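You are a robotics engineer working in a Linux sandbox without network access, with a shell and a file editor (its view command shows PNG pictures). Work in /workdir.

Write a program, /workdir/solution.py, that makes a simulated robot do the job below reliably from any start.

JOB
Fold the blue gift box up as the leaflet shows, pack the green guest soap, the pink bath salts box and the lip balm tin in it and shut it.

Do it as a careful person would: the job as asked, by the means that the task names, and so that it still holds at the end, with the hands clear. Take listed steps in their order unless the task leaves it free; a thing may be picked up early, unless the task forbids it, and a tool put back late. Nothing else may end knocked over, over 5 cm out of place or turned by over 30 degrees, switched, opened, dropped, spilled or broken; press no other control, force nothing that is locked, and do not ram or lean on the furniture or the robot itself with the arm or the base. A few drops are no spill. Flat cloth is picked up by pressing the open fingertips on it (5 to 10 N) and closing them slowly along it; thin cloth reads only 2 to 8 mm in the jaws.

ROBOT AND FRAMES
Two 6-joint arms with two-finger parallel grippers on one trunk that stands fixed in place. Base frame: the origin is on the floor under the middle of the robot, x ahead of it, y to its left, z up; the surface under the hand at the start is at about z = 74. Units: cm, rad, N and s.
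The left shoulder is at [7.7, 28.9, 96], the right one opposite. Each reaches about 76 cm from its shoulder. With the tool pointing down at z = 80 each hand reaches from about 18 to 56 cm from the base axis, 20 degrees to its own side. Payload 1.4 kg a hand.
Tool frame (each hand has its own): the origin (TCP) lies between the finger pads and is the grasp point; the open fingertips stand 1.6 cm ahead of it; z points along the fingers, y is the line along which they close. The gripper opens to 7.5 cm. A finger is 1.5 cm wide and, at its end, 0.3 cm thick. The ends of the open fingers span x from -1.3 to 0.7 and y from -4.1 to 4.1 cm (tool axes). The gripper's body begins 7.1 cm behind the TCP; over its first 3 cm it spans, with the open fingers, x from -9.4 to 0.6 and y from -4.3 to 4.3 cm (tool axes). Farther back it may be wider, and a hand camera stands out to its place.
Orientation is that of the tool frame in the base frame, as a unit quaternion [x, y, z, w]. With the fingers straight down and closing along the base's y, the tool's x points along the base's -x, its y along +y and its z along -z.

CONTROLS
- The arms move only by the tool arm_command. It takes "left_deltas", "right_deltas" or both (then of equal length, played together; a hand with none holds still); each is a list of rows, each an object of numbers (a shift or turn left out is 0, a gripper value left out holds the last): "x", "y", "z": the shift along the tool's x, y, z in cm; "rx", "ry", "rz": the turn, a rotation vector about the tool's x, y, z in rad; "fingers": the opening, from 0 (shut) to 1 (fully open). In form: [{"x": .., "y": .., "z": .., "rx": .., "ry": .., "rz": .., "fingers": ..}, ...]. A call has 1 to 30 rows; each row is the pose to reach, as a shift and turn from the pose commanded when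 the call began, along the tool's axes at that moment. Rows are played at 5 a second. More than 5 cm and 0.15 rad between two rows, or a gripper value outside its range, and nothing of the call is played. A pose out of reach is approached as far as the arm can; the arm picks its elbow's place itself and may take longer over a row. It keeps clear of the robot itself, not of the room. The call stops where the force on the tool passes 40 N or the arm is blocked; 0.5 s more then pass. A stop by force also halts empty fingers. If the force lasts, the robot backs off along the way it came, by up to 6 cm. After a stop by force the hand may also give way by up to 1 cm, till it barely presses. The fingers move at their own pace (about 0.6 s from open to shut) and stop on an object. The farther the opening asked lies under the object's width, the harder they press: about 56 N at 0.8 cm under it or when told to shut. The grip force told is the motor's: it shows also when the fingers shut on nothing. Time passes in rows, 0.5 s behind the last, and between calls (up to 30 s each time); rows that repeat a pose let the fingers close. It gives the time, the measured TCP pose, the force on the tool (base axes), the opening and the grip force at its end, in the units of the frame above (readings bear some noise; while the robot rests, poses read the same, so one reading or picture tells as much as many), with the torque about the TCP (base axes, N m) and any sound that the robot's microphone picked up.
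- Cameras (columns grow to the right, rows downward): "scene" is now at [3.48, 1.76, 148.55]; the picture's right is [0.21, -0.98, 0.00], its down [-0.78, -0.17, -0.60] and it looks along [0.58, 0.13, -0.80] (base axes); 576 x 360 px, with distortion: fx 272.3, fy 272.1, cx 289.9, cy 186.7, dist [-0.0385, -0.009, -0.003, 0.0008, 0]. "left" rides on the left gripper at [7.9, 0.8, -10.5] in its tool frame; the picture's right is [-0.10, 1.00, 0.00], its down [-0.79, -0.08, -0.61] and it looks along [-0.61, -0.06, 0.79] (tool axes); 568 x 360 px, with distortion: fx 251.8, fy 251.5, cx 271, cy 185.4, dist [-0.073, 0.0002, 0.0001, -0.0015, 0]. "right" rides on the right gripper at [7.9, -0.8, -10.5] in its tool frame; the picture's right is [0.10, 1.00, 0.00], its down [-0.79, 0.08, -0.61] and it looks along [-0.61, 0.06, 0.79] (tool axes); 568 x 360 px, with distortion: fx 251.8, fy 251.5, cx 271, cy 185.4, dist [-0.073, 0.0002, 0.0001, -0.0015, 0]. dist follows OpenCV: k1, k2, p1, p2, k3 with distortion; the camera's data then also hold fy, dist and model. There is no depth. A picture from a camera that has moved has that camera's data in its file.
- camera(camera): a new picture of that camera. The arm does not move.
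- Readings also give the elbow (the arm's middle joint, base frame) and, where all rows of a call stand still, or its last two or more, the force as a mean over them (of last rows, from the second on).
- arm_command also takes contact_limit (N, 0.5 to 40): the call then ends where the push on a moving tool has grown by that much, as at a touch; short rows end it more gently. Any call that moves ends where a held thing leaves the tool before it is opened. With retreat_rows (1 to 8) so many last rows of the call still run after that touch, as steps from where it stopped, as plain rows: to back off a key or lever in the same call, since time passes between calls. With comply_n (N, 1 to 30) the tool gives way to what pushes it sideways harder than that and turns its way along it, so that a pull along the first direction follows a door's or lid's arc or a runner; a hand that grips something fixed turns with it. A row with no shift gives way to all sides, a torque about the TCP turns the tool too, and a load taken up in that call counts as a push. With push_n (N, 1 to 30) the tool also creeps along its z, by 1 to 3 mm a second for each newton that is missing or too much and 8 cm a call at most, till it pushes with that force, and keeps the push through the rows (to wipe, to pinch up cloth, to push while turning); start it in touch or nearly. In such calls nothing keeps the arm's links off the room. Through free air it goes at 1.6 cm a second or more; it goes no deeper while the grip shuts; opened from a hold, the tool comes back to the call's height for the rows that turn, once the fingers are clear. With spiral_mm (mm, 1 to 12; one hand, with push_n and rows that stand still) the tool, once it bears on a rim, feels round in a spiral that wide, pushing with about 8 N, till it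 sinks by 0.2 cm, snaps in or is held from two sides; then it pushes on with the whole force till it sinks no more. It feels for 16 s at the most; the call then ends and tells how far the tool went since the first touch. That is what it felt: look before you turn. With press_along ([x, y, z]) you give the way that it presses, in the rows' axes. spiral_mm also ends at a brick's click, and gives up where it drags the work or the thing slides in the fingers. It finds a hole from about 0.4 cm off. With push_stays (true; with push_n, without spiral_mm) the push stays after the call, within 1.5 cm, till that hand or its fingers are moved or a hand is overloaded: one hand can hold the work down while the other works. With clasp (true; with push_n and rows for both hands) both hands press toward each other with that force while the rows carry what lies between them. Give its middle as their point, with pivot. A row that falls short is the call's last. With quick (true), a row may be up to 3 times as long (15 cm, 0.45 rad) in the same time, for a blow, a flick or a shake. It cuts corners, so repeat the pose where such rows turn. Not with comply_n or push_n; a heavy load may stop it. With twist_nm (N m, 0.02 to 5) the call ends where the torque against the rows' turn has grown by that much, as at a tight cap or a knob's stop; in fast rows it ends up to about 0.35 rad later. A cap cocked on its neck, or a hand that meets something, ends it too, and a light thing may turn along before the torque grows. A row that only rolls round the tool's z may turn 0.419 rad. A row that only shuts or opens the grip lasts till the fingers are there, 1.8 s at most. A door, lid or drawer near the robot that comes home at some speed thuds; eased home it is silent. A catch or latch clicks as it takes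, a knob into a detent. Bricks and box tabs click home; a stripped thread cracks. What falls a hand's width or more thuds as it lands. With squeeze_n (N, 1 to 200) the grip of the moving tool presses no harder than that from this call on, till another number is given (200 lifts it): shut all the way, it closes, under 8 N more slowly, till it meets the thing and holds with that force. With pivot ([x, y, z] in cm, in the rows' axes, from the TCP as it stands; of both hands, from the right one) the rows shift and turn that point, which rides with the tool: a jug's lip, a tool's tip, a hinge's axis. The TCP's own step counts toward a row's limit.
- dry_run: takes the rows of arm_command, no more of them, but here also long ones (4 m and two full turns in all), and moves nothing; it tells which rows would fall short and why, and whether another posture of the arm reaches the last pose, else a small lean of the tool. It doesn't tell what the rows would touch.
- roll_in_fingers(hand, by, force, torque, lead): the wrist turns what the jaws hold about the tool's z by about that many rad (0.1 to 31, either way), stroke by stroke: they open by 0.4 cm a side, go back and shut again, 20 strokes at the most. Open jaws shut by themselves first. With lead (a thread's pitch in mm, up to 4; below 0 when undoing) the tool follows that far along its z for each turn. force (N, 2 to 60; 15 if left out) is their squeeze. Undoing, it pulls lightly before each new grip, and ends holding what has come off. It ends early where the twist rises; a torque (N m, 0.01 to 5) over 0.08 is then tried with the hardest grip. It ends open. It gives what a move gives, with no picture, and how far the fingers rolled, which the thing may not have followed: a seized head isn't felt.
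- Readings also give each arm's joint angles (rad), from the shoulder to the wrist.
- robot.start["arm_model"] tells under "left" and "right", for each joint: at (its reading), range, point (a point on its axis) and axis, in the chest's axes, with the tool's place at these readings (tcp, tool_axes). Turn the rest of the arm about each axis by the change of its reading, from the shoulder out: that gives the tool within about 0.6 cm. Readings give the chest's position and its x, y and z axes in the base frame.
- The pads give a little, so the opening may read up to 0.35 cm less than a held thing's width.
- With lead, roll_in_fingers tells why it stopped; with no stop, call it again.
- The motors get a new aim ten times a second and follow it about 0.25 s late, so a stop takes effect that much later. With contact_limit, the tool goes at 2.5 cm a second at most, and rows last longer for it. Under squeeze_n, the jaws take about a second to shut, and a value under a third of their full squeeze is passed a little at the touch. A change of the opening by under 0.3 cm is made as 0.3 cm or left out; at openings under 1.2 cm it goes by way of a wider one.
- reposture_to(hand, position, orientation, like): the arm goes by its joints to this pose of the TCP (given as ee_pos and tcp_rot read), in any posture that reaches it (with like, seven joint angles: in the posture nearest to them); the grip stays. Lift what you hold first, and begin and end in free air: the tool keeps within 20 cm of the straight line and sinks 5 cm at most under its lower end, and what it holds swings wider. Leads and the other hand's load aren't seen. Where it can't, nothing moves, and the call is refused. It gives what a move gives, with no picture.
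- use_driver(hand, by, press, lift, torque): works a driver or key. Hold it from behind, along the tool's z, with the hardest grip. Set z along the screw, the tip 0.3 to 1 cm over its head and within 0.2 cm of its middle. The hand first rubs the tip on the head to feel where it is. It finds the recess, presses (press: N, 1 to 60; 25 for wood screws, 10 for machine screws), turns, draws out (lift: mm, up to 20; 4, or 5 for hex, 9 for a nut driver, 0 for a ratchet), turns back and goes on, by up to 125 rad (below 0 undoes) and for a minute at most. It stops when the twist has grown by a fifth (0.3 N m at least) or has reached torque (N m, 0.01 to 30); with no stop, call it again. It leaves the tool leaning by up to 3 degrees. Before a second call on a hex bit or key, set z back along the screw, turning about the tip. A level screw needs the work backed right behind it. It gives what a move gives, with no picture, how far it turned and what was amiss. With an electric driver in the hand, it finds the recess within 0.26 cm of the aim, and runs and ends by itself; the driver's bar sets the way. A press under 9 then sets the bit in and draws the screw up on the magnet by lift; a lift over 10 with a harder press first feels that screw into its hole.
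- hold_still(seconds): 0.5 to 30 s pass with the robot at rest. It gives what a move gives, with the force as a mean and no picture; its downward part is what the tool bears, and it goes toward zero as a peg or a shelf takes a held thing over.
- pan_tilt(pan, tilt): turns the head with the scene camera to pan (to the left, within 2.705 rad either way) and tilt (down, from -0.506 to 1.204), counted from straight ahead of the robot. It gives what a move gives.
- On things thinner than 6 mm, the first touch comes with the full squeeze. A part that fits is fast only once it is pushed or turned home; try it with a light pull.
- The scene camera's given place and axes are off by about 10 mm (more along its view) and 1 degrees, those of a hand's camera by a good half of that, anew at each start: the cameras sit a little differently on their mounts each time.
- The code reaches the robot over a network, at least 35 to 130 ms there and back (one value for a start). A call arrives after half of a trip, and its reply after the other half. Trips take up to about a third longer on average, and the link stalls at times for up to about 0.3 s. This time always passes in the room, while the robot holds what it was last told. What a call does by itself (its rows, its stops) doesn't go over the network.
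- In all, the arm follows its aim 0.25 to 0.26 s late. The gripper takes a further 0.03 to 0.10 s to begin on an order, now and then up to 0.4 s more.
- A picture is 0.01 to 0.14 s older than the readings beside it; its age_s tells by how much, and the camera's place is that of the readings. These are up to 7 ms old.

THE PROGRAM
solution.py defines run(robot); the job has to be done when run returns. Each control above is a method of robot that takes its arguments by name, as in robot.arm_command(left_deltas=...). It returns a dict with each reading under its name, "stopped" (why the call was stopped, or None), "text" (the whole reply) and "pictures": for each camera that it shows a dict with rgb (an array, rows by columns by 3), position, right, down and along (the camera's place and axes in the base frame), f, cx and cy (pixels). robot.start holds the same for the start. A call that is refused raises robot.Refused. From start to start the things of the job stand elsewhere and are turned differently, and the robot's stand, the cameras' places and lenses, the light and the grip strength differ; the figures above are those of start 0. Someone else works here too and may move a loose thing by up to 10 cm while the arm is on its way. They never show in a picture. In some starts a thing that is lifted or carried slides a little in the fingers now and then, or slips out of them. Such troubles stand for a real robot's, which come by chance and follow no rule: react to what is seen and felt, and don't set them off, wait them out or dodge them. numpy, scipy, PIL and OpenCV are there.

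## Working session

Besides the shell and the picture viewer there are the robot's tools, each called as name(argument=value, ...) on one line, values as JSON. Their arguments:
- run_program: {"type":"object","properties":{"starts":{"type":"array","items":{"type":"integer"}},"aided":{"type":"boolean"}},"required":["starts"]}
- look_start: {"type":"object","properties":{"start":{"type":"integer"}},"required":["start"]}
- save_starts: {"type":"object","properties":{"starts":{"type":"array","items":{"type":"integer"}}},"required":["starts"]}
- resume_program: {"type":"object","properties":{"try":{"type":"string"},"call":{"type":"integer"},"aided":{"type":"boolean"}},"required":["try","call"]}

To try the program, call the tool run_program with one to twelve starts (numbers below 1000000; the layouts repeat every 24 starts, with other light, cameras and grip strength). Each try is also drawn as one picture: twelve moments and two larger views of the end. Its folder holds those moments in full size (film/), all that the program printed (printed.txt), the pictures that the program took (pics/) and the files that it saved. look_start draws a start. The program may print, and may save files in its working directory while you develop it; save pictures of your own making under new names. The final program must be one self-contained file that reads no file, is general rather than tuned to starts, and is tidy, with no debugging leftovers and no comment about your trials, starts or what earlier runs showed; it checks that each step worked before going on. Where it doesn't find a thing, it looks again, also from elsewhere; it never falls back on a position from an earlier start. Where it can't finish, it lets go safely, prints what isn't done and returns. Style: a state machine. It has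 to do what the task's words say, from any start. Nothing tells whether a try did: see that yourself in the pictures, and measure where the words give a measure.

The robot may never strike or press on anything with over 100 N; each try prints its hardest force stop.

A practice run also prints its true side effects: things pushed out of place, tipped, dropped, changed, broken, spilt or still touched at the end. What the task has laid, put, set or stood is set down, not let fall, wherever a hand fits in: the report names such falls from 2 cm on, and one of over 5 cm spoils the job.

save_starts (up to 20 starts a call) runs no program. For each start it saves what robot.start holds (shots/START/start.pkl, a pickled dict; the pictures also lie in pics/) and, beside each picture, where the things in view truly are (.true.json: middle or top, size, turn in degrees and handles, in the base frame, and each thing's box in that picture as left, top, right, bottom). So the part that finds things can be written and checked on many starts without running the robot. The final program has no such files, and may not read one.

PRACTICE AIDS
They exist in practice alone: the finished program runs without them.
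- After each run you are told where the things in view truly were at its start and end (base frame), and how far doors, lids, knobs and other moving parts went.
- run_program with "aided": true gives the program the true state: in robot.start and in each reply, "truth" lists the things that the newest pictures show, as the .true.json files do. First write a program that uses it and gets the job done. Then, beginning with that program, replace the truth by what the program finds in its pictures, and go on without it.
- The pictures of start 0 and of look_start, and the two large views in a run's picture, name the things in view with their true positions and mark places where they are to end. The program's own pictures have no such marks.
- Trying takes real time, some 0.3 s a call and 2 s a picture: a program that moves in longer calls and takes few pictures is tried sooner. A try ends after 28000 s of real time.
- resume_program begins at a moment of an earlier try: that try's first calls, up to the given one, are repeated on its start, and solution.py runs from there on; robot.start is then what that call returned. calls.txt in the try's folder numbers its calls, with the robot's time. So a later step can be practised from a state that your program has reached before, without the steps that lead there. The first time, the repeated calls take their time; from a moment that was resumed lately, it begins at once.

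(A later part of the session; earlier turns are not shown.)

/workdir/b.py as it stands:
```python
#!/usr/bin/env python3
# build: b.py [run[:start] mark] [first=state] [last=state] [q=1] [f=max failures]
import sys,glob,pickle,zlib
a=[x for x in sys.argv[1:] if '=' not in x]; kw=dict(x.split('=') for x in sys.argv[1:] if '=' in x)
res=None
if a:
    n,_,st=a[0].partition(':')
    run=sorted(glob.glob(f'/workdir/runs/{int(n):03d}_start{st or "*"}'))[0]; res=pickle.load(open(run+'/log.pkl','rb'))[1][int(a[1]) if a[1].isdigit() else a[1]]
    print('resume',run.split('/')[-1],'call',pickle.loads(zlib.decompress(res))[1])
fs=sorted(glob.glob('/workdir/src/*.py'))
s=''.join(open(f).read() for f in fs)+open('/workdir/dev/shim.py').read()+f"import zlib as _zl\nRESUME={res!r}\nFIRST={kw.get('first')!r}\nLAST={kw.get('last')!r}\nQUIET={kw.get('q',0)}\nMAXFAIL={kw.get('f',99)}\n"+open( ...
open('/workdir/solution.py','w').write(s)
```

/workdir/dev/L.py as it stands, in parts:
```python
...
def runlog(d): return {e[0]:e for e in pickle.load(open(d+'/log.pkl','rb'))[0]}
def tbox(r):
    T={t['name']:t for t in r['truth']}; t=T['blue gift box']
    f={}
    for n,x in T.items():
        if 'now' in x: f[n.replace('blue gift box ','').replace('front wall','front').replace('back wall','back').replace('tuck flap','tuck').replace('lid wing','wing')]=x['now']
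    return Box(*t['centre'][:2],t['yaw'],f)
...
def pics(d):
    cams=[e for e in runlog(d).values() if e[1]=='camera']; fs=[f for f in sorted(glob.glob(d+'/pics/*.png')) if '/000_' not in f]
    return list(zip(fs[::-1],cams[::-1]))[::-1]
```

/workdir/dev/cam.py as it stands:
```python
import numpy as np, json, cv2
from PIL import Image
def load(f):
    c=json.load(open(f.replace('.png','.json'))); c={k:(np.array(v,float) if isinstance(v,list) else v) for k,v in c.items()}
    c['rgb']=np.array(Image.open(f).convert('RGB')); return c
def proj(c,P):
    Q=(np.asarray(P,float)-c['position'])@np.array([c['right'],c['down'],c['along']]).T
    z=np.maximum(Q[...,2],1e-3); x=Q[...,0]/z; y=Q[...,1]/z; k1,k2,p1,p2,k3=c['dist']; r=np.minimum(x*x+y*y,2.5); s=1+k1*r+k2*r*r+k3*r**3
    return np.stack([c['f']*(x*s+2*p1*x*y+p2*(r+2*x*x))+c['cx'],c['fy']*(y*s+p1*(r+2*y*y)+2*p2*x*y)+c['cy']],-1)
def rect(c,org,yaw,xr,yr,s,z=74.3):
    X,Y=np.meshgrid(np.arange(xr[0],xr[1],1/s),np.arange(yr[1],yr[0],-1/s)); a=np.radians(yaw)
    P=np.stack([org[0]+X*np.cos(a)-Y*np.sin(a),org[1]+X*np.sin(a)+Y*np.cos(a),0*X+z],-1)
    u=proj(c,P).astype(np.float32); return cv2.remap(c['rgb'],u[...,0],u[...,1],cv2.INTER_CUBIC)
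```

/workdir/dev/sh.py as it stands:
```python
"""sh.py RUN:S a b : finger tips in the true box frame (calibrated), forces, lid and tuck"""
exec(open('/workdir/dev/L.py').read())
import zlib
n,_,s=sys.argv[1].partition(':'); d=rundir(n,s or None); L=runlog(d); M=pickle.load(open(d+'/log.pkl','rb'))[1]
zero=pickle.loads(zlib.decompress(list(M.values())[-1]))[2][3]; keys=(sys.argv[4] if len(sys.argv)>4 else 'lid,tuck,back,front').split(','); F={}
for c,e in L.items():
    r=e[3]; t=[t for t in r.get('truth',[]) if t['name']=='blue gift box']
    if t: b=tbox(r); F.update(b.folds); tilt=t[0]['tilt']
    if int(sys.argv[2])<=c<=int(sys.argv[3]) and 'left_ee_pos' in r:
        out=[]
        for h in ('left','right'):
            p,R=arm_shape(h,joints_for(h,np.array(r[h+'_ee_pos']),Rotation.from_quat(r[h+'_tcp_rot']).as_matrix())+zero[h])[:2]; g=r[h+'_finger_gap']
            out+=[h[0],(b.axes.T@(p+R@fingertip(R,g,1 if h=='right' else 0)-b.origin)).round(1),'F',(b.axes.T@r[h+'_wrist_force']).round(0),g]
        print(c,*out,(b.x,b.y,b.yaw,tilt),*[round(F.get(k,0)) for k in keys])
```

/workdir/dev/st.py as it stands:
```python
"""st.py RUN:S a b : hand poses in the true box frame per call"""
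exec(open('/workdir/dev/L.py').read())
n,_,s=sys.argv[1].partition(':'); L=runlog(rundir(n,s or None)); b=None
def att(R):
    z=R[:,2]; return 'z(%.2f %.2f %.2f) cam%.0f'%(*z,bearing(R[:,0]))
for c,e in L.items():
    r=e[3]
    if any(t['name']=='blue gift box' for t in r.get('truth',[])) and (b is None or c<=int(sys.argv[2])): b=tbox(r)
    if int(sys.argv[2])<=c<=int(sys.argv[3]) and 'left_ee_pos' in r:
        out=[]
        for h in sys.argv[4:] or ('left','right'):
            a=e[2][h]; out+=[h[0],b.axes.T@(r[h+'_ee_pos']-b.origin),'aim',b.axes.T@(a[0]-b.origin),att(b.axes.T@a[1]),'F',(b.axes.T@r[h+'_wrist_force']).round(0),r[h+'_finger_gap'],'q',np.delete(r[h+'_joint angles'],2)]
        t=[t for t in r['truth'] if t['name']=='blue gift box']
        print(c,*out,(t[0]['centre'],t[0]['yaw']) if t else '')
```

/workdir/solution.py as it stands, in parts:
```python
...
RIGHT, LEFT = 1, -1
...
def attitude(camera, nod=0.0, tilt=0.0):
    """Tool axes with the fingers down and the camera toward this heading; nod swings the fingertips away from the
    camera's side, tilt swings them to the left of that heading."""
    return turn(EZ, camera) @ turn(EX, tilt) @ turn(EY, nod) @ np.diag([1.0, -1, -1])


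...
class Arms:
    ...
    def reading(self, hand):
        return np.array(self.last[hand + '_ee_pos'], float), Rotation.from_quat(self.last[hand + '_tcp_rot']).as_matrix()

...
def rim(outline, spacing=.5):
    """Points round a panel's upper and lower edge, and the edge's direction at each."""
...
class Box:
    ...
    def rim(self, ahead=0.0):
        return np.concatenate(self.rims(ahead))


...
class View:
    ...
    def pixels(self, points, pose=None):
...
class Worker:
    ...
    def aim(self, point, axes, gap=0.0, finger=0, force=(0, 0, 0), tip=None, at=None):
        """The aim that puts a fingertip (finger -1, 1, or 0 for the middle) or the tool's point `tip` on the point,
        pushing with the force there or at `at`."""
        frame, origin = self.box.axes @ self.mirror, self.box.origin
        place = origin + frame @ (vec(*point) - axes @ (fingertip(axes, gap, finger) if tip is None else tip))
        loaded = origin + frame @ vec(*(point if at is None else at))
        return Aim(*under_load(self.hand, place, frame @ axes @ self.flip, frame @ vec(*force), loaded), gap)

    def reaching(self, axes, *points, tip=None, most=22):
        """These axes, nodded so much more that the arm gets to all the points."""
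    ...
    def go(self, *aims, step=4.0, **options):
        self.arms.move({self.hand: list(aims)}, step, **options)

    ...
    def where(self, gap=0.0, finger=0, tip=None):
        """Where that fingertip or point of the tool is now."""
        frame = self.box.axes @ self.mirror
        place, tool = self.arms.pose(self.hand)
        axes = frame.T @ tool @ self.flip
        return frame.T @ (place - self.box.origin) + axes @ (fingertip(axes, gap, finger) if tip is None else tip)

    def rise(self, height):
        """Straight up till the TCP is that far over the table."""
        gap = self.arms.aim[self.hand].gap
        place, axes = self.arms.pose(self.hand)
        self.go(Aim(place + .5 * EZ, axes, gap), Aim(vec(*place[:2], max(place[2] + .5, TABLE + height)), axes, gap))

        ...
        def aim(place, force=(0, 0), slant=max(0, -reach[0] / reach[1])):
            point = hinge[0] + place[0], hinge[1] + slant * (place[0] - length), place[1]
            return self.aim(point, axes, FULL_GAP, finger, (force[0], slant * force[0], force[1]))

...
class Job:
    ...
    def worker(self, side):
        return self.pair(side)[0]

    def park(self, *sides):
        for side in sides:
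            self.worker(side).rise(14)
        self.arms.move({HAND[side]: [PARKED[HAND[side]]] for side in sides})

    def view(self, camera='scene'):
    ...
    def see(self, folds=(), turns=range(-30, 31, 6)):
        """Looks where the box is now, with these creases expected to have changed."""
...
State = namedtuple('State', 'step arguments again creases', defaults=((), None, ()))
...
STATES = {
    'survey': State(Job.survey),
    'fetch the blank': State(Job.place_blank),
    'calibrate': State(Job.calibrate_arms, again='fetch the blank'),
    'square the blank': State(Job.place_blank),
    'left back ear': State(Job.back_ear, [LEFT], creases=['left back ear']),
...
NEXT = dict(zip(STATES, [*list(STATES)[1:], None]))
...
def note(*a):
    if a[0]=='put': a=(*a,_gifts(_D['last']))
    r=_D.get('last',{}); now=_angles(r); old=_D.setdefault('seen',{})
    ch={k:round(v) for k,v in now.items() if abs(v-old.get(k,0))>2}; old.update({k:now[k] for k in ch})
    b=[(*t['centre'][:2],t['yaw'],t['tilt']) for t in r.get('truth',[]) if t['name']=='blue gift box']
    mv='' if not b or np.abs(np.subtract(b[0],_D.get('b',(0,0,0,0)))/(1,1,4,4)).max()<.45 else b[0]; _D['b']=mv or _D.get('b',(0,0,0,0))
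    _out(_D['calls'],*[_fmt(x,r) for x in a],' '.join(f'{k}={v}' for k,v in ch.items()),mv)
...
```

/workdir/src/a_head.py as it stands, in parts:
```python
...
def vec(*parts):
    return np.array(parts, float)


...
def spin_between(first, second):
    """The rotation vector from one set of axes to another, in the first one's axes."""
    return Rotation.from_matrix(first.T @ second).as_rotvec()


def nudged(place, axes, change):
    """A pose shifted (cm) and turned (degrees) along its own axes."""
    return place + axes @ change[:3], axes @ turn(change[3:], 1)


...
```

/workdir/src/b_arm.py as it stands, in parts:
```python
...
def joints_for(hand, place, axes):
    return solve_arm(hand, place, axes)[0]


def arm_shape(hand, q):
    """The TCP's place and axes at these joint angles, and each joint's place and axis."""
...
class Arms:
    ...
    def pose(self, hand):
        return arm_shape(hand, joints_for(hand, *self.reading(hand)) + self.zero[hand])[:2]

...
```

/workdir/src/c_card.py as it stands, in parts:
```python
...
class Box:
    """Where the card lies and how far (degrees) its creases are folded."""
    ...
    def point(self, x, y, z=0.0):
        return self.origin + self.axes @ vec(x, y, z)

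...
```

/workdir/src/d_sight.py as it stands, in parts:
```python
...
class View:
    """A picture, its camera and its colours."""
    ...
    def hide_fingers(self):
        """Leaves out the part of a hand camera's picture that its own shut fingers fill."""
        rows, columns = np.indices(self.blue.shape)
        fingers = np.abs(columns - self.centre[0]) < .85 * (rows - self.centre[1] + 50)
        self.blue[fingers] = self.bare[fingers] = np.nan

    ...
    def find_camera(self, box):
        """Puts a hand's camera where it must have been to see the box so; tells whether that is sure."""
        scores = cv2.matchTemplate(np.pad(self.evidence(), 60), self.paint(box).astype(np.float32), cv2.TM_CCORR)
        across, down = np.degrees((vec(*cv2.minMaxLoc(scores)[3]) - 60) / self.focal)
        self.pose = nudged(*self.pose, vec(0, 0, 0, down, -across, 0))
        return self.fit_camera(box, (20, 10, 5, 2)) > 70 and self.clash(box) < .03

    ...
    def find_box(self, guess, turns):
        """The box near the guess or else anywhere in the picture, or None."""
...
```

```bash
cd /workdir; cp -r src old/src_ctx9a; grep -n "calibrated\|station" runs/078_start64/notes.txt | cut -c1-160; sed -n '/## right back ear call/,$p' runs/078_start64/notes.txt | cut -c1-150 | head -34; grep -h "edge \|carried" runs/078_start{50,52,55,60}/notes.txt | cut -c1-90
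```

```text
4:5 station 21.4 41.5 20.5  
22:57 calibrated err(-1.2 0.7 1.9) [-2.  -0.4  0.9  2.8  0.7  7.3] [ 0.9 -0.1  1.3 -0.9 -1.2 -5.5]  
24:57 station 21.63 38.5 21.0  
## right back ear call 143
149 holding left [-5.13  1.88  0.05] Lbe=87 
150 seen 239 0.01 err(-1.3 0.7 2.7)  
155 edge 0 -0.21 [-0.33 -0.06] -1.5  
156 carried -0.56 82.81 -0.05 Rbe=5 
162 swept 154.25 3.85  
166 seen 216 0.0 err(-1.3 0.6 2.3)  
166 fold right back ear 8  
166 FAILED right back ear: the right back ear has not stayed up
179 seen 326 0.0 err(-1.3 0.6 2.3)  
179 recovered err(-1.3 0.6 2.3) right back ear:4  
## right back ear2 call 179
183 holding left [-5.07  1.69  0.04]  
184 seen 236 0.0 err(-1.3 0.6 2.3)  
189 edge 0 -0.17 [-0.64  0.02] -1.99 Rbe=10 
190 carried -0.98 72.17 0.03 Rbe=79 (39.9, 20.7, -93.0, 0)
196 swept 156.93 3.78 Rbe=46 
200 seen 216 0.01 err(-1.3 0.7 2.0)  
200 fold right back ear 52  
200 FAILED right back ear2: the right back ear has not stayed up
213 seen 318 0.0 err(-1.3 0.6 2.0)  
213 recovered err(-1.3 0.6 2.0) right back ear:48  
## right back ear3 call 213
217 holding left [-5.09  1.68  0.05]  
218 seen 231 0.0 err(-1.3 0.7 2.1)  
223 swept 156.46 3.83  
227 seen 216 0.01 err(-1.2 0.7 2.1)  
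227 fold right back ear 52  
227 FAILED right back ear3: the right back ear has not stayed up
240 seen 322 0.0 err(-1.2 0.6 2.1)  
240 recovered err(-1.2 0.6 2.1) right back ear:48  
## right back ear4 call 240
244 holding left [-5.15  1.79  0.07]  
245 seen 238 0.01 err(-1.2 0.6 2.1)  
58 edge 1 -0.01 [-0.58  0.07] -0.38  
59 carried -0.22 47.56 -0.09 Lbe=45 (38.9, 19.8, -92.0, 0)
117 edge 0 -0.03 [-0.09  0.06] -0.47 Lfe=83 
118 carried 0.15 60.91 -0.4 Lin=16 Ltop=45 
140 edge 0 -0.06 [-0.13  0.09] -1.54  
141 carried -0.01 24.73 -1.31 Rbe=25 
142 carried -0.1 34.31 -1.26 Rbe=34 
143 carried -0.03 27.88 -1.61  
169 edge 0 -0.16 [-0.07 -0.08] -2.14 Lbe=85 (39.0, 20.4, -95.0, 0)
170 carried 0.41 39.67 -1.66 Rin=13 Rtop=14 Rout=7 
171 carried 0.03 50.88 -1.63 Rin=18 Rtop=32 Rout=0 
172 carried 0.01 49.51 -1.62  
62 edge 0 -0.14 [-0.23 -0.07] -1.04  
63 carried -0.02 46.75 -0.95 Lbe=47 
120 edge 0 -0.12 [-0.1  -0.07] -0.74  
121 carried 0.13 61.79 -0.62 Lin=16 Ltop=46 
143 edge 0 -0.34 [-0.27 -0.18] -1.1  
144 carried 0.02 37.53 -0.8 Rbe=38 
170 edge 0 -0.4 [-0.22 -0.26] -1.52  
171 carried -0.39 61.49 -0.94 Rin=16 Rtop=47 
89 edge 0 -0.08 [-0.25  0.1 ] -0.5  
90 carried -0.08 49.05 -0.45 Lbe=51 
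147 edge 0 -0.13 [-0.16 -0.03] -0.3 Lfe=83 
148 carried 0.22 63.52 -0.2 Lin=15 Ltop=48 
170 edge 0 -0.11 [-0.34 -0.02] -0.94  
171 carried 0.01 41.13 -0.67 Rbe=41 
197 edge 0 -0.11 [-0.23 -0.05] -0.79 Rfe=84 
198 carried 0.13 55.68 -0.69 Rin=17 Rtop=39 
55 edge 0 0.05 [-0.11  0.14] -0.83  
56 carried 0.02 46.5 -0.74 Lbe=47 
113 edge 0 0.03 [-0.09  0.23] -0.54 Lfe=83 
114 carried 0.08 62.79 -0.47 Lin=16 Ltop=48 
136 edge 0 -0.24 [-0.21 -0.09] -0.96  
137 carried 0.02 59.43 -0.55 Rbe=61 
164 edge 1 -0.27 [-0.33 -0.15] -1.65  (37.6, 18.9, -95.0, 0)
165 carried 0.14 62.06 -1.2 Rin=15 Rtop=46 
```

```bash
cd /workdir; sed -n '/## back wall call/,/## place the box/p' runs/078_start60/notes.txt | cut -c1-150 | grep -v " seen " | head -90
```

```text
## back wall call 187
191 holding right [-4.68 -2.66 -0.2 ]  
196 pinched 0.21 Lbe=90 
197 raised back=57 
203 pinched 0.21 back=28 
204 raised back=86 
210 pinched 0.21 back=40 
211 raised back=92 
## right outer wall call 216
219 hook pinched 0.21 Rin=0 Rtop=96 
220 outer up Rout=21 
227 swept 104.71 7.16 Rbe=75 Rwing=-5 Rin=3 Rout=6 
228 creased Rtop=82 Rout=0 
## lock the right side call 228
231 wall [7.44 0.2  7.09]  
232 press 23 [ 9.6  -0.08  4.93] 5.56 Rwing=1 Rout=4 
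233 press 12 [11.21  0.07  3.92] 4.94 Rbe=58 Rin=0 Rwing=4 Rtop=71 
234 press 0 [12.65  0.33  3.39] 4.06 Rbe=72 (38.1, 13.3, -92.0, 0)
235 press 0 [12.    1.16  2.62] 3.07  
236 pinch 0.23 [9.3  0.43 2.28] 0 Rfe=89 Rbe=89 
238 light 0.31 0  
240 pinch 0.23 [9.39 0.03 2.27] 0  
242 light 0.31 0  
244 pinch 0.23 [9.44 0.04 2.3 ] 0  
246 light 0.31 0  
248 pinch 0.23 [ 9.44 -0.07  2.27] 0  
250 light 0.31 0  
251 FAILED lock the right side: the tabs of the right inner wall did not click home
264 recovered err(0.1 0.1 1.0) back:48 right outer wall:0  
## back wall2 call 264
268 holding right [-4.62 -2.6  -0.16] Rfe=83 
273 pinched 0.21  
274 raised back=92 
## right outer wall2 call 279
282 hook pinched 0.21 Rtop=91 
283 outer up Rin=-2 Rtop=72 Rout=45 
290 swept 88.14 5.64 Rtop=78 Rout=90 Rin=1 Rfe=90 
291 creased Rout=51 Rfe=83 
## lock the right side2 call 291
294 wall [ 9.78 -0.08  5.75] Rtop=86 Rout=91 Rbe=96 Rfe=94 
295 press 23 [ 9.9  -0.07  4.99] 5.51 Rbe=94 Rfe=92 
296 press 12 [10.66  0.09  4.19] 4.91 Rtop=92 Rin=17 Rout=87 Rbe=90 Rfe=89 Rwing=6 (38.3, 13.4, -90.0, 0)
297   STOP stopped in row 4 (right hand): the held thing left the tool; the commanded pose is now the measured one
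299 press 0 [10.05  0.51  2.97] 3.95 Lbe=83 Rin=38 Rtop=99 Rout=90 Rfe=92 (39.2, 13.3, -82.0, 0)
300 press 0 [10.04  0.2   1.43] 2.99 Rin=58 
301 pinch 0.88 [ 9.97 -0.2   1.56] 0 Lbe=86 Rfe=90 Rin=109 Rtop=71 (39.0, 13.6, -85.0, 0)
303   !! heard click, click
303 light 1.01 2 Rin=100 Rtop=80 
## clamp the side call 307
316 clamped 0.86 Rwing=12 (39.5, 13.8, -85.0, 0)
## left outer wall call 318
321 hook pinched 0.21  
322 outer up Lin=-2 Ltop=81 Lout=41 
327   STOP stopped in row 7 (left hand): the force on the tool passed its limit at 40 N (the readings are from after the stop); the commanded pose is 
327 FAILED left outer wall: stopped in row 7 (left hand): the force on the tool passed its limit at 40 N (the readings are from after the stop); the c
340 recovered err(0.3 0.1 0.5) left outer wall:4  
## clamp the side2 call 340
344 clamped 0.86 Rin=98 Rtop=83 (39.5, 13.1, -83.0, 0)
## left outer wall2 call 346
349 hook pinched 0.21 Ltop=80 
350 outer up Lin=-3 Ltop=61 Lout=59 Lfe=86 
357 swept 85.91 4.45 Ltop=78 Lout=90 Lfe=90 Lbe=90 Lin=1 
358 creased Lout=50 Lfe=85 
## lock the left side call 358
361 wall [ 9.94 -0.69  4.67] Ltop=96 Lout=90 Lfe=90 
362 press 23 [ 9.98 -0.55  4.13] 5.51  
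363 press 12 [ 9.93 -0.56  3.49] 4.94 Lin=17 Ltop=100 
364 press 0 [ 9.96 -0.51  2.46] 3.9 Lin=44 
365 press 0 [ 9.97 -0.48  1.18] 2.99 Lin=59 
366 pinch 0.88 [10.21 -0.41  1.33] 0 Lin=106 Ltop=74 
368 light 0.94 0 Lin=101 Ltop=79 
369   !! heard click, click
## place the box call 372
```

```bash
cd /workdir; python3 dev/sh.py 78:64 184 199 "right back ear" | cut -c1-170; python3 dev/st.py 78:64 188 196 right | cut -c1-200; grep "extra" runs/078_start64/notes.txt | tail -5; sed -n 14,22p runs/078_start64/notes.txt | cut -c1-170
```

```text
185 l [-5.7  0.1  0.1] F [ 0.  0. 21.] 0.0 r [ 8.   9.  12.6] F [ 2. -3. -2.] 7.49 (39.8, 20.7, -94.0, 0) 5
186 l [-5.7  0.1  0.1] F [ 1.  1. 22.] 0.0 r [8.2 9.  4. ] F [ 2. -2.  1.] 7.49 (39.8, 20.7, -94.0, 0) 5
187 l [-5.7  0.1  0.1] F [-1.  0. 22.] 0.0 r [8.8 8.3 1.6] F [-0. -0.  3.] 7.49 (39.8, 20.7, -94.0, 0) 5
188 l [-5.7  0.2  0. ] F [-0.  1. 23.] 0.0 r [6.5 5.9 2. ] F [4. 2. 2.] 7.5 (39.7, 20.7, -94.0, 0) 8
189 l [-5.7  0.2  0.1] F [-1.  1. 22.] 0.0 r [6.3 5.5 2. ] F [2. 7. 1.] 7.5 (39.7, 20.7, -94.0, 0) 10
190 l [-5.8  0.2  0.1] F [ 0. -1. 24.] 0.0 r [2.4 6.9 6.9] F [ 1. -1.  0.] 7.49 (39.9, 20.7, -93.0, 0) 79
191 l [-5.8  0.2  0.1] F [-1.  0. 23.] 0.0 r [6.8 7.5 6.2] F [-4.  3. -1.] 7.49 (39.9, 20.7, -93.0, 0) 38
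192 l [-5.7  0.2  0.1] F [-2. -1. 24.] 0.0 r [15.6  8.   6.1] F [-4.  3.  0.] 0.0 (39.9, 20.7, -93.0, 0) 38
193 l [-5.8  0.2  0.1] F [-1.  0. 23.] 0.0 r [15.7  7.7  3.8] F [ 1. -2.  0.] 0.0 (39.9, 20.7, -93.0, 0) 38
194 l [-5.8  0.2  0.1] F [ 1.  0. 23.] 0.0 r [13.3  7.7  1.2] F [-2.  1. -1.] 0.0 (39.9, 20.7, -93.0, 0) 38
195 l [-5.8  0.2  0.1] F [-0.  1. 22.] 0.0 r [5.3 6.8 1.6] F [ 4. -2.  1.] 0.0 (39.9, 20.7, -93.0, 0) 46
196 l [-5.8  0.2  0.1] F [-0.  1. 24.] 0.0 r [5.3 6.8 1.6] F [ 1. -0.  0.] 0.0 (39.9, 20.7, -93.0, 0) 46
197 l [-5.8  0.2  0.1] F [-0. -0. 23.] 0.0 r [10.4  7.6  4.4] F [-3.  2.  0.] 0.0 (39.9, 20.7, -93.0, 0) 46
198 l [-5.8  0.2  0.1] F [ 0. -0. 23.] 0.0 r [10.3  7.8 11.2] F [ 2. -2. -1.] 0.0 (39.9, 20.7, -93.0, 0) 46
199 l [-5.8  0.2  0.1] F [-1.  1. 23.] 0.0 r [21.6  0.3 13.5] F [-1.  2. -0.] 0.0 (39.9, 20.7, -93.0, 0) 46
188 r [10.67  7.25  3.15] aim [8.3  3.38 1.87] z(-0.33 0.21 -0.92) cam-91 F [4. 2. 2.] 7.5 q [0.72 1.09 1.04 0.61 1.59 0.91] ([39.7, 20.7, 74.1], -94.0)
189 r [10.5   6.79  3.17] aim [7.67 3.02 2.15] z(-0.34 0.21 -0.92) cam-91 F [2. 7. 1.] 7.5 q [0.74 1.08 1.04 0.62 1.61 0.92] ([39.7, 20.7, 74.1], -94.0)
190 r [6.64 8.43 7.79] aim [5.75 6.71 7.02] z(-0.36 0.32 -0.88) cam-93 F [ 1. -1.  0.] 7.49 q [0.76 1.13 0.8  0.71 1.61 0.94] ([39.9, 20.7, 74.1], -93.0)
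191 r [10.97  9.03  7.41] aim [10.83  7.53  6.11] z(-0.26 0.33 -0.91) cam-93 F [-4.  3. -1.] 7.49 q [0.71 1.03 0.98 0.69 1.65 0.89] ([39.9, 20.7, 74.1], -93.0)
192 r [16.26  9.46  8.21] aim [16.17  7.75  6.94] z(-0.33 0.33 -0.88) cam-95 F [-4.  3.  0.] 0.0 q [0.61 0.83 1.35 0.46 1.54 0.83] ([39.9, 20.7, 74.1], -93.0)
193 r [16.37  9.22  5.96] aim [16.17  7.75  4.72] z(-0.33 0.33 -0.88) cam-95 F [ 1. -2.  0.] 0.0 q [0.61 0.86 1.4  0.39 1.54 0.83] ([39.9, 20.7, 74.1], -93.0)
194 r [13.87  9.17  3.33] aim [13.87  7.66  2.02] z(-0.33 0.33 -0.88) cam-95 F [-2.  1. -1.] 0.0 q [0.65 0.96 1.31 0.36 1.56 0.87] ([39.9, 20.7, 74.1], -93.0)
195 r [5.94 8.18 3.77] aim [5.8  6.73 2.56] z(-0.32 0.31 -0.89) cam-94 F [ 4. -2.  1.] 0.0 q [0.77 1.22 0.78 0.66 1.61 0.96] ([39.9, 20.7, 74.1], -93.0)
196 r [5.91 8.19 3.8 ] aim [5.8  6.73 2.56] z(-0.32 0.31 -0.89) cam-94 F [ 1. -0.  0.] 0.0 q [0.77 1.22 0.78 0.66 1.61 0.96] ([39.9, 20.7, 74.1], -93.0)
5   extra nod right 11  
12   extra nod right 1  
19   extra nod right 1  
26   extra nod right 1  
57   extra nod right 1  
26   extra nod right 1  
26 slide [ 0.81 -0.37] -3.73  
33 seen 217 0.03 err(-1.4 0.8 -0.7)  (42.5, 19.3, -89.0, 0)
## calibrate call 33
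43 looks right 4  
55 looks left 5  
56 seen 213 0.03 err(-1.4 0.8 -0.8)  
56 calibration [0.5 1.6 0.9 0.9 0.8 1.  0.8 0.9 0.8]  
57 calibrated err(-1.2 0.7 1.9) [-2.  -0.4  0.9  2.8  0.7  7.3] [ 0.9 -0.1  1.3 -0.9 -1.2 -5.5]  
```

```bash
cd /workdir; ls dev; cat dev/L.py; ls runs/078_start64/pics | head -40 | tr '\n' ' '; grep -h "calibrated\|looks" runs/07[128]_*/notes.txt | cut -c1-130 | awk '/looks/{printf "%s ", $4; next}{print}'
```

```text
L.py
cam.py
ed.py
exp_cal.py
exp_drag.py
fake.py
ff.py
fitk.py
geo.py
kin.py
lib0.py
lib1.py
near.py
ov.py
reach.py
runner.py
sh.py
shim.py
st.py
stations.py
tr.py
import glob,pickle,json,sys,time
def note(*a): pass
for _f in sorted(glob.glob('/workdir/src/[a-w]*.py')): exec(compile(open(_f).read(),_f,'exec'))
sys.path.insert(0,'/workdir/dev')
from cam import load
from PIL import Image
np.set_printoptions(precision=2, suppress=True, linewidth=200)
def rundir(n,s=None): return sorted(glob.glob(f'/workdir/runs/{int(n):03d}_start{"*" if s is None else s}'))[0]
def runlog(d): return {e[0]:e for e in pickle.load(open(d+'/log.pkl','rb'))[0]}
def tbox(r):
    T={t['name']:t for t in r['truth']}; t=T['blue gift box']
    f={}
    for n,x in T.items():
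        if 'now' in x: f[n.replace('blue gift box ','').replace('front wall','front').replace('back wall','back').replace('tuck flap','tuck').replace('lid wing','wing')]=x['now']
    return Box(*t['centre'][:2],t['yaw'],f)
def shot(i,cam='scene'):
    f=glob.glob(f'/workdir/shots/{i}/pics/*{cam}.png')[0]; t=json.load(open(f.replace('.png','.true.json'))); return load(f),{'truth':t if isinstance(t,list) else t.get('things',t)}
def pics(d):
    cams=[e for e in runlog(d).values() if e[1]=='camera']; fs=[f for f in sorted(glob.glob(d+'/pics/*.png')) if '/000_' not in f]
    return list(zip(fs[::-1],cams[::-1]))[::-1]
000_left.json 000_left.png 000_right.json 000_right.png 000_scene.json 000_scene.png 006_scene.json 006_scene.png 015_scene.json 015_scene.png 024_scene.json 024_scene.png 033_scene.json 033_scene.png 042_scene.json 042_scene.png 044_right.json 044_right.png 047_right.json 047_right.png 049_right.json 049_right.png 052_right.json 052_right.png 057_left.json 057_left.png 059_left.json 059_left.png 062_left.json 062_left.png 064_left.json 064_left.png 067_left.json 067_left.png 071_scene.json 071_scene.png 072_scene.json 072_scene.png 081_scene.json 081_scene.png 5 5 45 calibrated err(0.8 0.5 0.5) [-1.1 -0.2  0.1 -1.5 -0.5 -0.4] [ 0.   0.   1.1 -3.1  0.2  0.5]  
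5 6 54 calibrated err(0.8 0.1 0.8) [-1.5 -0.2  0.9 -2.5 -2.9  0.1] [ 0.5  0.2  0.4 -2.   2.3 -1.2]  
5 6 47 calibrated err(-0.3 0.3 0.9) [-1.2  0.1  0.6  0.1 -0.5  3.2] [-0.1  0.3  1.  -1.1 -1.2 -3.2]  
6 5 47 calibrated err(1.2 -0.5 -0.4) [-0.  -0.3  0.2 -2.5 -0.7  2.6] [-0.6 -0.4  1.  -2.1  1.7  1. ]  
5 6 82 calibrated err(0.0 0.9 2.0) [-2.6  0.   0.3  0.9 -1.2  0.2] [ 1.1 -0.4  0.9 -3.4 -0.3  1.8]  
4 5 43 calibrated err(-0.4 0.3 -0.1) [-0.2 -0.1  0.6  0.8  2.3  2.6] [-0.2 -0.   0.4  1.1 -0.1  0.2]  
4 5 36 calibrated err(-0.0 -0.2 -1.0) [ 0.  -0.4  0.7 -0.4 -0.3 -3.3] [-1.8  0.3  0.8  1.9 -1.4  0.5]  
7 6 44 calibrated err(-0.2 -0.2 0.2) [ 0.1 -0.1  0.7 -0.6  1.   1.7] [ 0.1 -0.3  1.1  0.4  1.7 -0.9]  
5 5 38 calibrated err(0.7 0.3 0.8) [-1.  -0.4  0.5 -2.  -0.4  0.1] [ 0.1 -0.5  1.2 -2.8  0.2  0.2]  
5 6 47 calibrated err(0.8 -0.1 1.0) [-1.5 -0.3  0.7 -2.4 -2.9  0.5] [ 0.4  0.1  0.9 -2.5  2.2 -1.3]  
7 6 79 calibrated err(-0.3 -0.3 -0.9) [ 0.5 -0.2  0.6 -1.1 -0.1 -1.6] [-0.4 -0.1  0.7  1.   1.1 -0.3]  
5 6 47 calibrated err(-0.1 0.4 0.6) [-1.4 -0.   0.6  0.1 -0.3  1.7] [-0.3  0.2  0.8 -0.9 -1.3 -3. ]  
4 5 224 calibrated err(-1.2 0.7 2.2) [-1.9 -0.4  0.9  2.7  0.8  7.6] [ 0.8 -0.2  1.4 -1.  -1.3 -5.6]  
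5 5 45 calibrated err(-0.4 0.3 0.3) [ 0.1 -0.2  0.7  0.7  2.4  2.6] [-0.3 -0.2  0.8  0.9 -0.3  0.2]  
7 6 79 calibrated err(0.1 0.0 -0.7) [ 0.2 -0.3  0.5 -1.3  0.1 -2.5] [-0.9 -0.2  1.2 -0.4 -0.8  0.1]  
5 6 68 calibrated err(-1.2 0.3 0.8) [ 0.2 -0.   0.8  1.9  1.7 -4.3] [ 0.3  0.7  0.1  2.1  0.8 -2.6]  
5 5 38 calibrated err(0.7 0.5 0.5) [-1.  -0.4  0.5 -1.9 -0.4  0.1] [ 0.1 -0.4  1.2 -2.8  0.1  0.2]  
7 6 51 calibrated err(-0.1 0.6 0.7) [-0.8  0.3  0.1  0.4 -0.  -5.7] [ 2.   0.4 -0.2 -1.2  3.3 -2.1]  
4 6 45 calibrated err(0.8 -0.0 0.9) [-1.6 -0.4  0.8 -2.4 -2.9  0.4] [ 0.4  0.1  0.9 -2.8  2.1 -1.5]  
7 6 72 calibrated err(-0.2 -0.4 -0.4) [ 0.5 -0.1  0.5 -1.1 -0.1 -1.6] [-0.5  0.   0.6  1.   1.1 -0.3]  
5 5 45 calibrated err(-0.2 0.2 0.9) [-1.2 -0.2  0.4  0.3 -0.2  1.9] [-0.3  0.1  1.1 -1.1 -1.3 -3.1]  
4 5 57 calibrated err(-1.2 0.7 1.9) [-2.  -0.4  0.9  2.8  0.7  7.3] [ 0.9 -0.1  1.3 -0.9 -1.2 -5.5]  
7 6 79 calibrated err(0.1 -0.0 -0.8) [ 0.1 -0.3  0.8 -1.6  0.  -2.7] [-1.  -0.2  1.2 -0.4 -0.9  0.1]  
```

```bash
cd /workdir; cat > dev/cal.py <<'E'
exec(open('/workdir/dev/L.py').read())
def sightings_of(d):
    L=runlog(d); out=[]; P=pics(d)
    idx=[i for i,(f,e) in enumerate(P) if 'scene' not in f]
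    idx=[i for i in idx if i<idx[0]+17 and all('scene' not in P[j][0] for j in range(idx[0],i))]
    box=tbox(P[idx[0]-1][1][3]); box.folds={}
    est=View(load(P[idx[0]-1][0])).find_box(box,[0])
    for i in idx:
        f,e=P[i]; hand='left' if 'left' in f else 'right'; r=L[e[0]-1][3]
        place,axes=np.array(r[hand+'_ee_pos']),Rotation.from_quat(r[hand+'_tcp_rot']).as_matrix()
        v=View(load(f)); v.hide_fingers()
        if v.find_camera(est):
            fr=est.axes.T; out.append((hand,joints_for(hand,place,axes),(axes.T@(v.given[0]-place),axes.T@v.given[1]),(fr@(v.pose[0]-est.origin),fr@v.pose[1])))
    return out,box
if __name__=='__main__':
    from multiprocessing import Pool
    ds=sorted(glob.glob('/workdir/runs/07[128]_*'))
    def f(d):
        try: return sightings_of(d)
        except Exception as e: print(d,e)
    R=dict(zip(ds,Pool(6).map(f,ds)))
    pickle.dump({d:(r[0],(r[1].x,r[1].y,r[1].yaw)) for d,r in R.items() if r},open('/tmp/sight.pkl','wb'))
E
python3 dev/cal.py; cat > /tmp/a.py <<'E'
exec(open('/workdir/dev/L.py').read())
S=pickle.load(open('/tmp/sight.pkl','rb')); usual = vec(.8, .6, 1.2, 2.5, 1.5, 1.8, .35, .35, 1, .45, .25, .2)
A=[]
for d,(ss,b) in S.items():
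  box=Box(*b)
  out=[]
  for h in ('left','right'):
    def misses(v):
        rows=[v/usual]
        for hand,joints,mount,seen in ss:
            if hand!=h: continue
            place, axes = arm_shape(hand, joints + np.radians(v[:6]))[:2]
            place, axes = nudged(place + axes @ mount[0], axes @ mount[1], v[6:])
            rows += [(place - box.point(*seen[0])) / .15, np.degrees(spin_between(axes, box.axes @ seen[1])) / .4]
        return np.concatenate(rows)
    r=least_squares(misses,np.zeros(12)); A.append(r.x); out+=[r.x.round(1),round(np.sqrt((r.fun[12:]**2).mean()),1)]
  if '078' in d: print(d[-7:],*out)
print(np.mean(A,0),np.std(A,0))
E
python3 /tmp/a.py
```

```text
start49 [ 0.9  1.3 -2.2  3.1  1.8 -4.2  0.2 -0.  -1.5  0.2  0.4  0.2] 1.2 [-0.7  1.1 -0.9  2.6  0.8 -2.8  0.5 -0.6  1.  -0.2 -0.1 -0.1] 0.7
start50 [-0.3 -1.   1.9 -2.8 -0.3  0.3  0.1 -0.1 -0.8 -0.7  0.1  0. ] 0.4 [ 0.4 -1.2  3.2 -3.9  0.5  1.   0.8  0.3  1.  -0.6 -0.1 -0.1] 0.8
start51 [ 0.1  0.7 -0.9  0.9  0.  -5.4 -0.4  0.5  0.7  0.   0.   0.1] 0.8 [ 1.4 -0.1  0.7 -1.6  3.3 -2.  -0.2 -0.4 -0.  -0.2 -0.  -0. ] 0.7
start52 [-1.6 -1.   2.2 -2.9 -3.1 -0.5  0.   0.2 -0.4 -0.2 -0.2 -0.1] 0.8 [ 1.5 -0.1  2.1 -3.5  3.1  0.2 -0.2 -0.  -0.5 -0.7 -0.   0. ] 0.8
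start55 [-0.1 -0.1  0.5 -0.9 -0.2 -1.8  0.2  0.9  0.3 -0.1 -0.2 -0.1] 0.5 [-0.3  0.6 -0.5  1.4  1.1 -0.5 -0.6  0.1  0.7 -0.4 -0.1 -0. ] 0.6
start60 [-0.7  0.2 -0.3  0.6 -0.2  1.5 -0.2 -0.4  0.2 -0.1  0.2  0.1] 0.5 [-0.5 -0.   1.5 -1.3 -1.  -2.5  0.4 -0.2  0.1 -0.  -0.1 -0.1] 0.7
start64 [-0.8  1.4 -2.6  4.3  0.6  6.6 -0.3 -0.3  1.9  0.4  0.2  0. ] 1.2 [-0.2 -0.   1.1 -0.8 -0.9 -4.7  0.4 -0.1 -0.7 -0.2  0.2  0. ] 0.5
start68 [ 0.2 -0.5  1.3 -1.8  0.2 -1.9 -0.3  0.4 -0.9 -0.4 -0.   0.1] 0.6 [-0.9 -0.   1.2 -0.5 -0.9 -0.6  0.1 -1.2  0.5  0.2 -0.  -0. ] 0.8
[-0.2  -0.1   0.83 -0.75  0.16 -0.19  0.08 -0.04  0.05 -0.25 -0.03 -0.03] [0.77 0.73 1.44 2.21 1.51 2.49 0.36 0.41 0.79 0.34 0.18 0.09]
```

```bash
cd /workdir; ./b.py 78:64 "right back ear" first=test f=1; cat >> solution.py <<'E'
def _test(job):
    from PIL import Image, ImageDraw
    job.park(LEFT)
    out=[]
    for side,pt in ((RIGHT,(13,8.4)),(RIGHT,(20,0)),(RIGHT,(6,-1)),(LEFT,(13,0))):
        work=job.worker(side); axes=work.reaching(attitude(-90,20,-20),(*pt,2))
        work.go(work.aim((*pt,12),axes)); work.go(work.aim((*pt,1.5),axes),work.aim((*pt,.4),axes),step=2)
        at=work.where(); 
        v=job.view(); rgb=job.robot.camera(camera=work.hand)['pictures'][work.hand]
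        h=View(rgb,job.correction[work.hand]); (read, read_axes), (true, true_axes) = job.arms.reading(work.hand), job.arms.pose(work.hand); spin = true_axes @ read_axes.T
        h.pose = true + spin @ (h.pose[0] - read), spin @ h.pose[1]
        im=Image.fromarray(np.asarray(rgb['rgb'])).resize((1136,720),Image.BICUBIC); d=ImageDraw.Draw(im)
        for p in h.pixels(job.box.rim()): d.point((2*p[0]+.5,2*p[1]+.5),fill='red')
        tips=[true+true_axes@vec(x,0,1.6) for x in (-.75,.75)]
        for p in h.pixels(np.array(tips)): d.ellipse((2*p[0]-2,2*p[1]-2,2*p[0]+2,2*p[1]+2),fill='yellow')
        out.append(im.crop((290,60,850,480)).rotate(180)); note('at',at)
        work.rise(12); job.park(side)
    M=Image.new('RGB',(1120,840))
    for i,im in enumerate(out): M.paste(im,(560*(i%2),420*(i//2)))
    M.save('chk.png')
STATES['test']=State(_test); NEXT['test']=None
E
```

```text
resume 078_start64 call 143
```

resume_program(try="runs/078_start64", call=143, aided=true)

```text
start 64: the program ran to its end; ended at 367 s after 30 calls; force stops 0; side effects: none; picture: runs/079_start64/film.png
truly, at the start (base frame, cm): blue gift box middle [39.6, 23.4, 74.1], turned -70.0 degrees; green guest soap middle [47.0, -25.7, 75.4], turned -144.0 degrees; blue gift box inside top [39.9, 23.5, 74.3], turned -70.0 degrees; pink bath salts box middle [42.4, -19.4, 75.4], turned -144.0 degrees; lip balm tin middle [37.8, -13.0, 75.3], turned -144.0 degrees; wooden gift tray middle [42.4, -19.4, 74.5], turned -144.0 degrees; blue gift box front wall middle [31.1, 20.3, 74.1], turned to 0.0 degrees (shut 90.0, open 0.0); blue gift box right front ear middle [35.4, 8.9, 74.1], turned to -0.0 degrees (shut 90.0, open 0.0); blue gift box right outer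 wall middle [44.1, 11.2, 74.1], turned to -0.0 degrees (shut 90.0, open 0.0); blue gift box left front ear middle [27.0, 31.7, 74.1], turned to -0.0 degrees (shut 90.0, open 0.0); blue gift box right inner wall middle [46.5, 4.7, 74.1], turned to 0.0 degrees (shut 90.0, open 0.0); blue gift box right wall top middle [45.3, 7.9, 74.1], turned to 0.0 degrees (shut 90.0, open 0.0); blue gift box left outer wall middle [35.0, 35.6, 74.1], turned to -0.0 degrees (shut 90.0, open 0.0); blue gift box back wall middle [48.1, 26.5, 74.1], turned to -0.0 degrees (shut 90.0, open 0.0); blue gift box right back ear middle [52.1, 15.1, 74.1], turned to 0.0 degrees (shut 90.0, open 0.0); blue gift box left wall top middle [33.8, 38.8, 74.1], turned to 0.0 degrees (shut 90.0, open 0.0)
truly, at the end (base frame, cm): blue gift box middle [39.3, 17.5, 74.2], turned -92.0 degrees; green guest soap middle [47.0, -25.7, 75.4], turned -144.0 degrees; blue gift box inside top [39.7, 17.5, 74.3], turned -92.0 degrees; pink bath salts box middle [42.4, -19.4, 75.4], turned -144.0 degrees; lip balm tin middle [37.8, -13.1, 75.3], turned -144.0 degrees; blue gift box left inner wall middle [39.9, 33.1, 77.9], turned to 3.7 degrees (shut 90.0, open 0.0); blue gift box left front ear middle [36.0, 27.4, 77.5], turned to 82.6 degrees (shut 90.0, open 0.0); blue gift box left wall top middle [40.0, 33.6, 74.5], turned to 94.2 degrees (shut 90.0, open 0.0); blue gift box left outer wall middle [39.8, 30.5, 74.2], turned to 0.2 degrees (shut 90.0, open 0.0); blue gift box front wall middle [33.0, 17.7, 77.2], turned to 82.8 degrees (shut 90.0, open 0.0); blue gift box left back ear middle [48.6, 26.6, 76.8], turned to 90.2 degrees (shut 90.0, open 0.0); wooden gift tray middle [42.4, -19.4, 74.5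], turned -144.0 degrees; blue gift box back wall middle [48.4, 17.1, 74.2], turned to -0.1 degrees (shut 90.0, open 0.0); blue gift box right front ear middle [32.4, 5.6, 77.1], turned to -3.4 degrees (shut 90.0, open 0.0); blue gift box left lid wing middle [57.8, 27.8, 74.2], turned to 0.2 degrees (shut 90.0, open 0.0); blue gift box right inner wall middle [38.5, -2.4, 74.3], turned to 0.2 degrees (shut 90.0, open 0.0)
truly, parts that move: blue gift box front wall turns from 90 (shut) to 0 (open) degrees: 0 at the start, 0 to 142.7 on the way, 82.8 at the end; blue gift box right front ear turns from 90 (shut) to 0 (open) degrees: -0 at the start, -17 to 0.1 on the way, -3.4 at the end; blue gift box right outer wall turns from 90 (shut) to 0 (open) degrees: -0 at the start, -0.1 to 2.4 on the way, 0.7 at the end; blue gift box left front ear turns from 90 (shut) to 0 (open) degrees: -0 at the start, -17 to 139.7 on the way, 82.6 at the end; blue gift box right inner wall turns from 90 (shut) to 0 (open) degrees: 0 at the start, 0 to 0.2 on the way, 0.2 at the end; blue gift box right wall top turns from 90 (shut) to 0 (open) degrees: 0 at the start, 0 to 0.9 on the way, 0.5 at the end; blue gift box left outer wall turns from 90 (shut) to 0 (open) degrees: -0 at the start, -0.1 to 2.3 on the way, 0.2 at the end; blue gift box back wall turns from 90 (shut) to 0 (open) degrees: -0 at the start, -0.1 to 0.8 on the way, -0.1 at the end
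149 at [13.1   8.72  1.02] Rfe=-3 front=83 Lbe=90 (39.5, 17.5, -93.0, 0)
156 at [19.96  0.3   1.03] Lin=4 
163 at [ 5.97 -0.87  0.97] Lfe=83 
170 at [13.22  0.28  0.96] Ltop=108 
The box is folded, packed and shut.
```

View /workdir/runs/079_start64/chk.png

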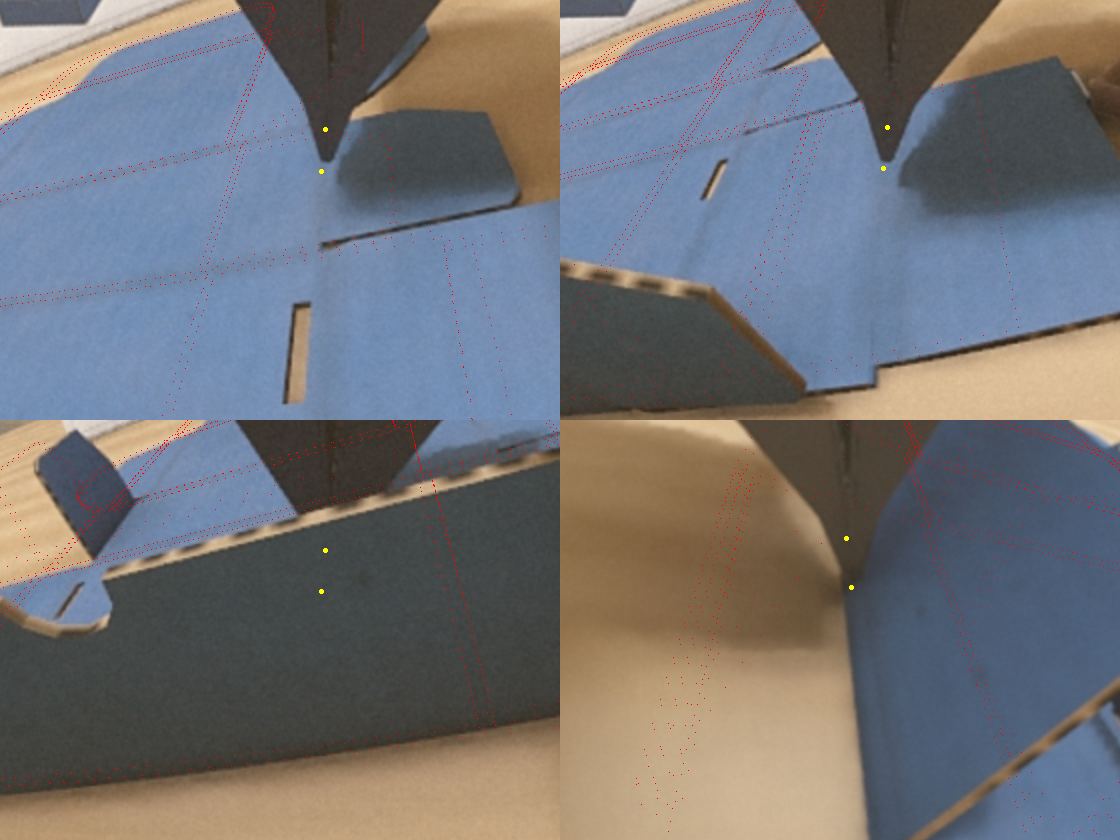

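```bash
cd /workdir; python3 - <<'E'
s=open('solution.py').read()
s=s.replace("    job.park(LEFT)\n    out=[]","    job.park(RIGHT,LEFT); job.see()\n    out=[]").replace("(RIGHT,(6,-1)),(LEFT,(13,0))","").replace("M=Image.new('RGB',(1120,840))","M=Image.new('RGB',(1120,420))").replace("d.point((2*p[0]+.5,2*p[1]+.5),fill='red')","d.ellipse((2*p[0]-.5,2*p[1]-.5,2*p[0]+1.5,2*p[1]+1.5),fill='red')")
open('solution.py','w').write(s)
E
```

```text
(no output)
```

resume_program(try="runs/078_start64", call=143, aided=true)

```text
start 64: the program ran to its end; ended at 353 s after 18 calls; force stops 0; side effects: none; picture: runs/080_start64/film.png
truly, at the start (base frame, cm): blue gift box middle [39.6, 23.4, 74.1], turned -70.0 degrees; green guest soap middle [47.0, -25.7, 75.4], turned -144.0 degrees; blue gift box inside top [39.9, 23.5, 74.3], turned -70.0 degrees; pink bath salts box middle [42.4, -19.4, 75.4], turned -144.0 degrees; lip balm tin middle [37.8, -13.0, 75.3], turned -144.0 degrees; wooden gift tray middle [42.4, -19.4, 74.5], turned -144.0 degrees; blue gift box front wall middle [31.1, 20.3, 74.1], turned to 0.0 degrees (shut 90.0, open 0.0); blue gift box right front ear middle [35.4, 8.9, 74.1], turned to -0.0 degrees (shut 90.0, open 0.0); blue gift box right outer wall middle [44.1, 11.2, 74.1], turned to -0.0 degrees (shut 90.0, open 0.0); blue gift box left front ear middle [27.0, 31.7, 74.1], turned to -0.0 degrees (shut 90.0, open 0.0); blue gift box right inner wall middle [46.5, 4.7, 74.1], turned to 0.0 degrees (shut 90.0, open 0.0); blue gift box right wall top middle [45.3, 7.9, 74.1], turned to 0.0 degrees (shut 90.0, open 0.0); blue gift box left outer wall middle [35.0, 35.6, 74.1], turned to -0.0 degrees (shut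 90.0, open 0.0); blue gift box back wall middle [48.1, 26.5, 74.1], turned to -0.0 degrees (shut 90.0, open 0.0); blue gift box right back ear middle [52.1, 15.1, 74.1], turned to 0.0 degrees (shut 90.0, open 0.0); blue gift box left wall top middle [33.8, 38.8, 74.1], turned to 0.0 degrees (shut 90.0, open 0.0)
truly, at the end (base frame, cm): blue gift box middle [39.7, 20.6, 74.1], turned -95.0 degrees; green guest soap middle [47.0, -25.7, 75.4], turned -144.0 degrees; blue gift box inside top [40.1, 20.6, 74.3], turned -95.0 degrees; pink bath salts box middle [42.4, -19.4, 75.4], turned -144.0 degrees; lip balm tin middle [37.8, -13.0, 75.3], turned -144.0 degrees; blue gift box left front ear middle [36.8, 30.7, 77.5], turned to 83.0 degrees (shut 90.0, open 0.0); blue gift box left inner wall middle [40.9, 36.2, 77.9], turned to 3.7 degrees (shut 90.0, open 0.0); blue gift box left wall top middle [41.0, 36.7, 74.5], turned to 94.1 degrees (shut 90.0, open 0.0); blue gift box left outer wall middle [40.7, 33.6, 74.2], turned to 0.2 degrees (shut 90.0, open 0.0); blue gift box front wall middle [33.4, 21.2, 77.2], turned to 82.8 degrees (shut 90.0, open 0.0); blue gift box left back ear middle [49.3, 29.4, 76.8], turned to 90.2 degrees (shut 90.0, open 0.0); wooden gift tray middle [42.4, -19.4, 74.5], turned -144.0 degrees; blue gift box right front ear middle [32.3, 9.1, 77.1], turned to -3.4 degrees (shut 90.0, open 0.0); blue gift box back wall middle [48.7, 19.9, 74.2], turned to 0.0 degrees (shut 90.0, open 0.0); blue gift box left lid wing middle [58.5, 30.2, 74.2], turned to 0.2 degrees (shut 90.0, open 0.0); blue gift box right outer wall middle [38.6, 7.7, 74.2], turned to 0.2 degrees (shut 90.0, open 0.0)
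truly, parts that move: blue gift box front wall turns from 90 (shut) to 0 (open) degrees: 0 at the start, 0 to 82.8 on the way, 82.8 at the end; blue gift box right front ear turns from 90 (shut) to 0 (open) degrees: -0 at the start, -3.5 to -0 on the way, -3.4 at the end; blue gift box right outer wall turns from 90 (shut) to 0 (open) degrees: -0 at the start, -0 to 0.2 on the way, 0.2 at the end; blue gift box left front ear turns from 90 (shut) to 0 (open) degrees: -0 at the start, -0 to 83 on the way, 83 at the end; blue gift box right inner wall turns from 90 (shut) to 0 (open) degrees: 0 at the start, 0 to 0 on the way, -0 at the end; blue gift box right wall top turns from 90 (shut) to 0 (open) degrees: 0 at the start, 0 to 0.7 on the way, 0.7 at the end; blue gift box left outer wall turns from 90 (shut) to 0 (open) degrees: -0 at the start, -0 to 0.2 on the way, 0.2 at the end; blue gift box back wall turns from 90 (shut) to 0 (open) degrees: -0 at the start, -0 to -0 on the way, 0 at the end
147 seen 331 0.0 err(-1.3 0.7 2.6) Lfe=83 Lin=4 Ltop=94 front=83 Lbe=90 Rfe=-3 (39.7, 20.6, -95.0, 0)
151 at [12.98  8.61  0.99]  
158 at [19.8   0.19  0.84]  
The box is folded, packed and shut.
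```

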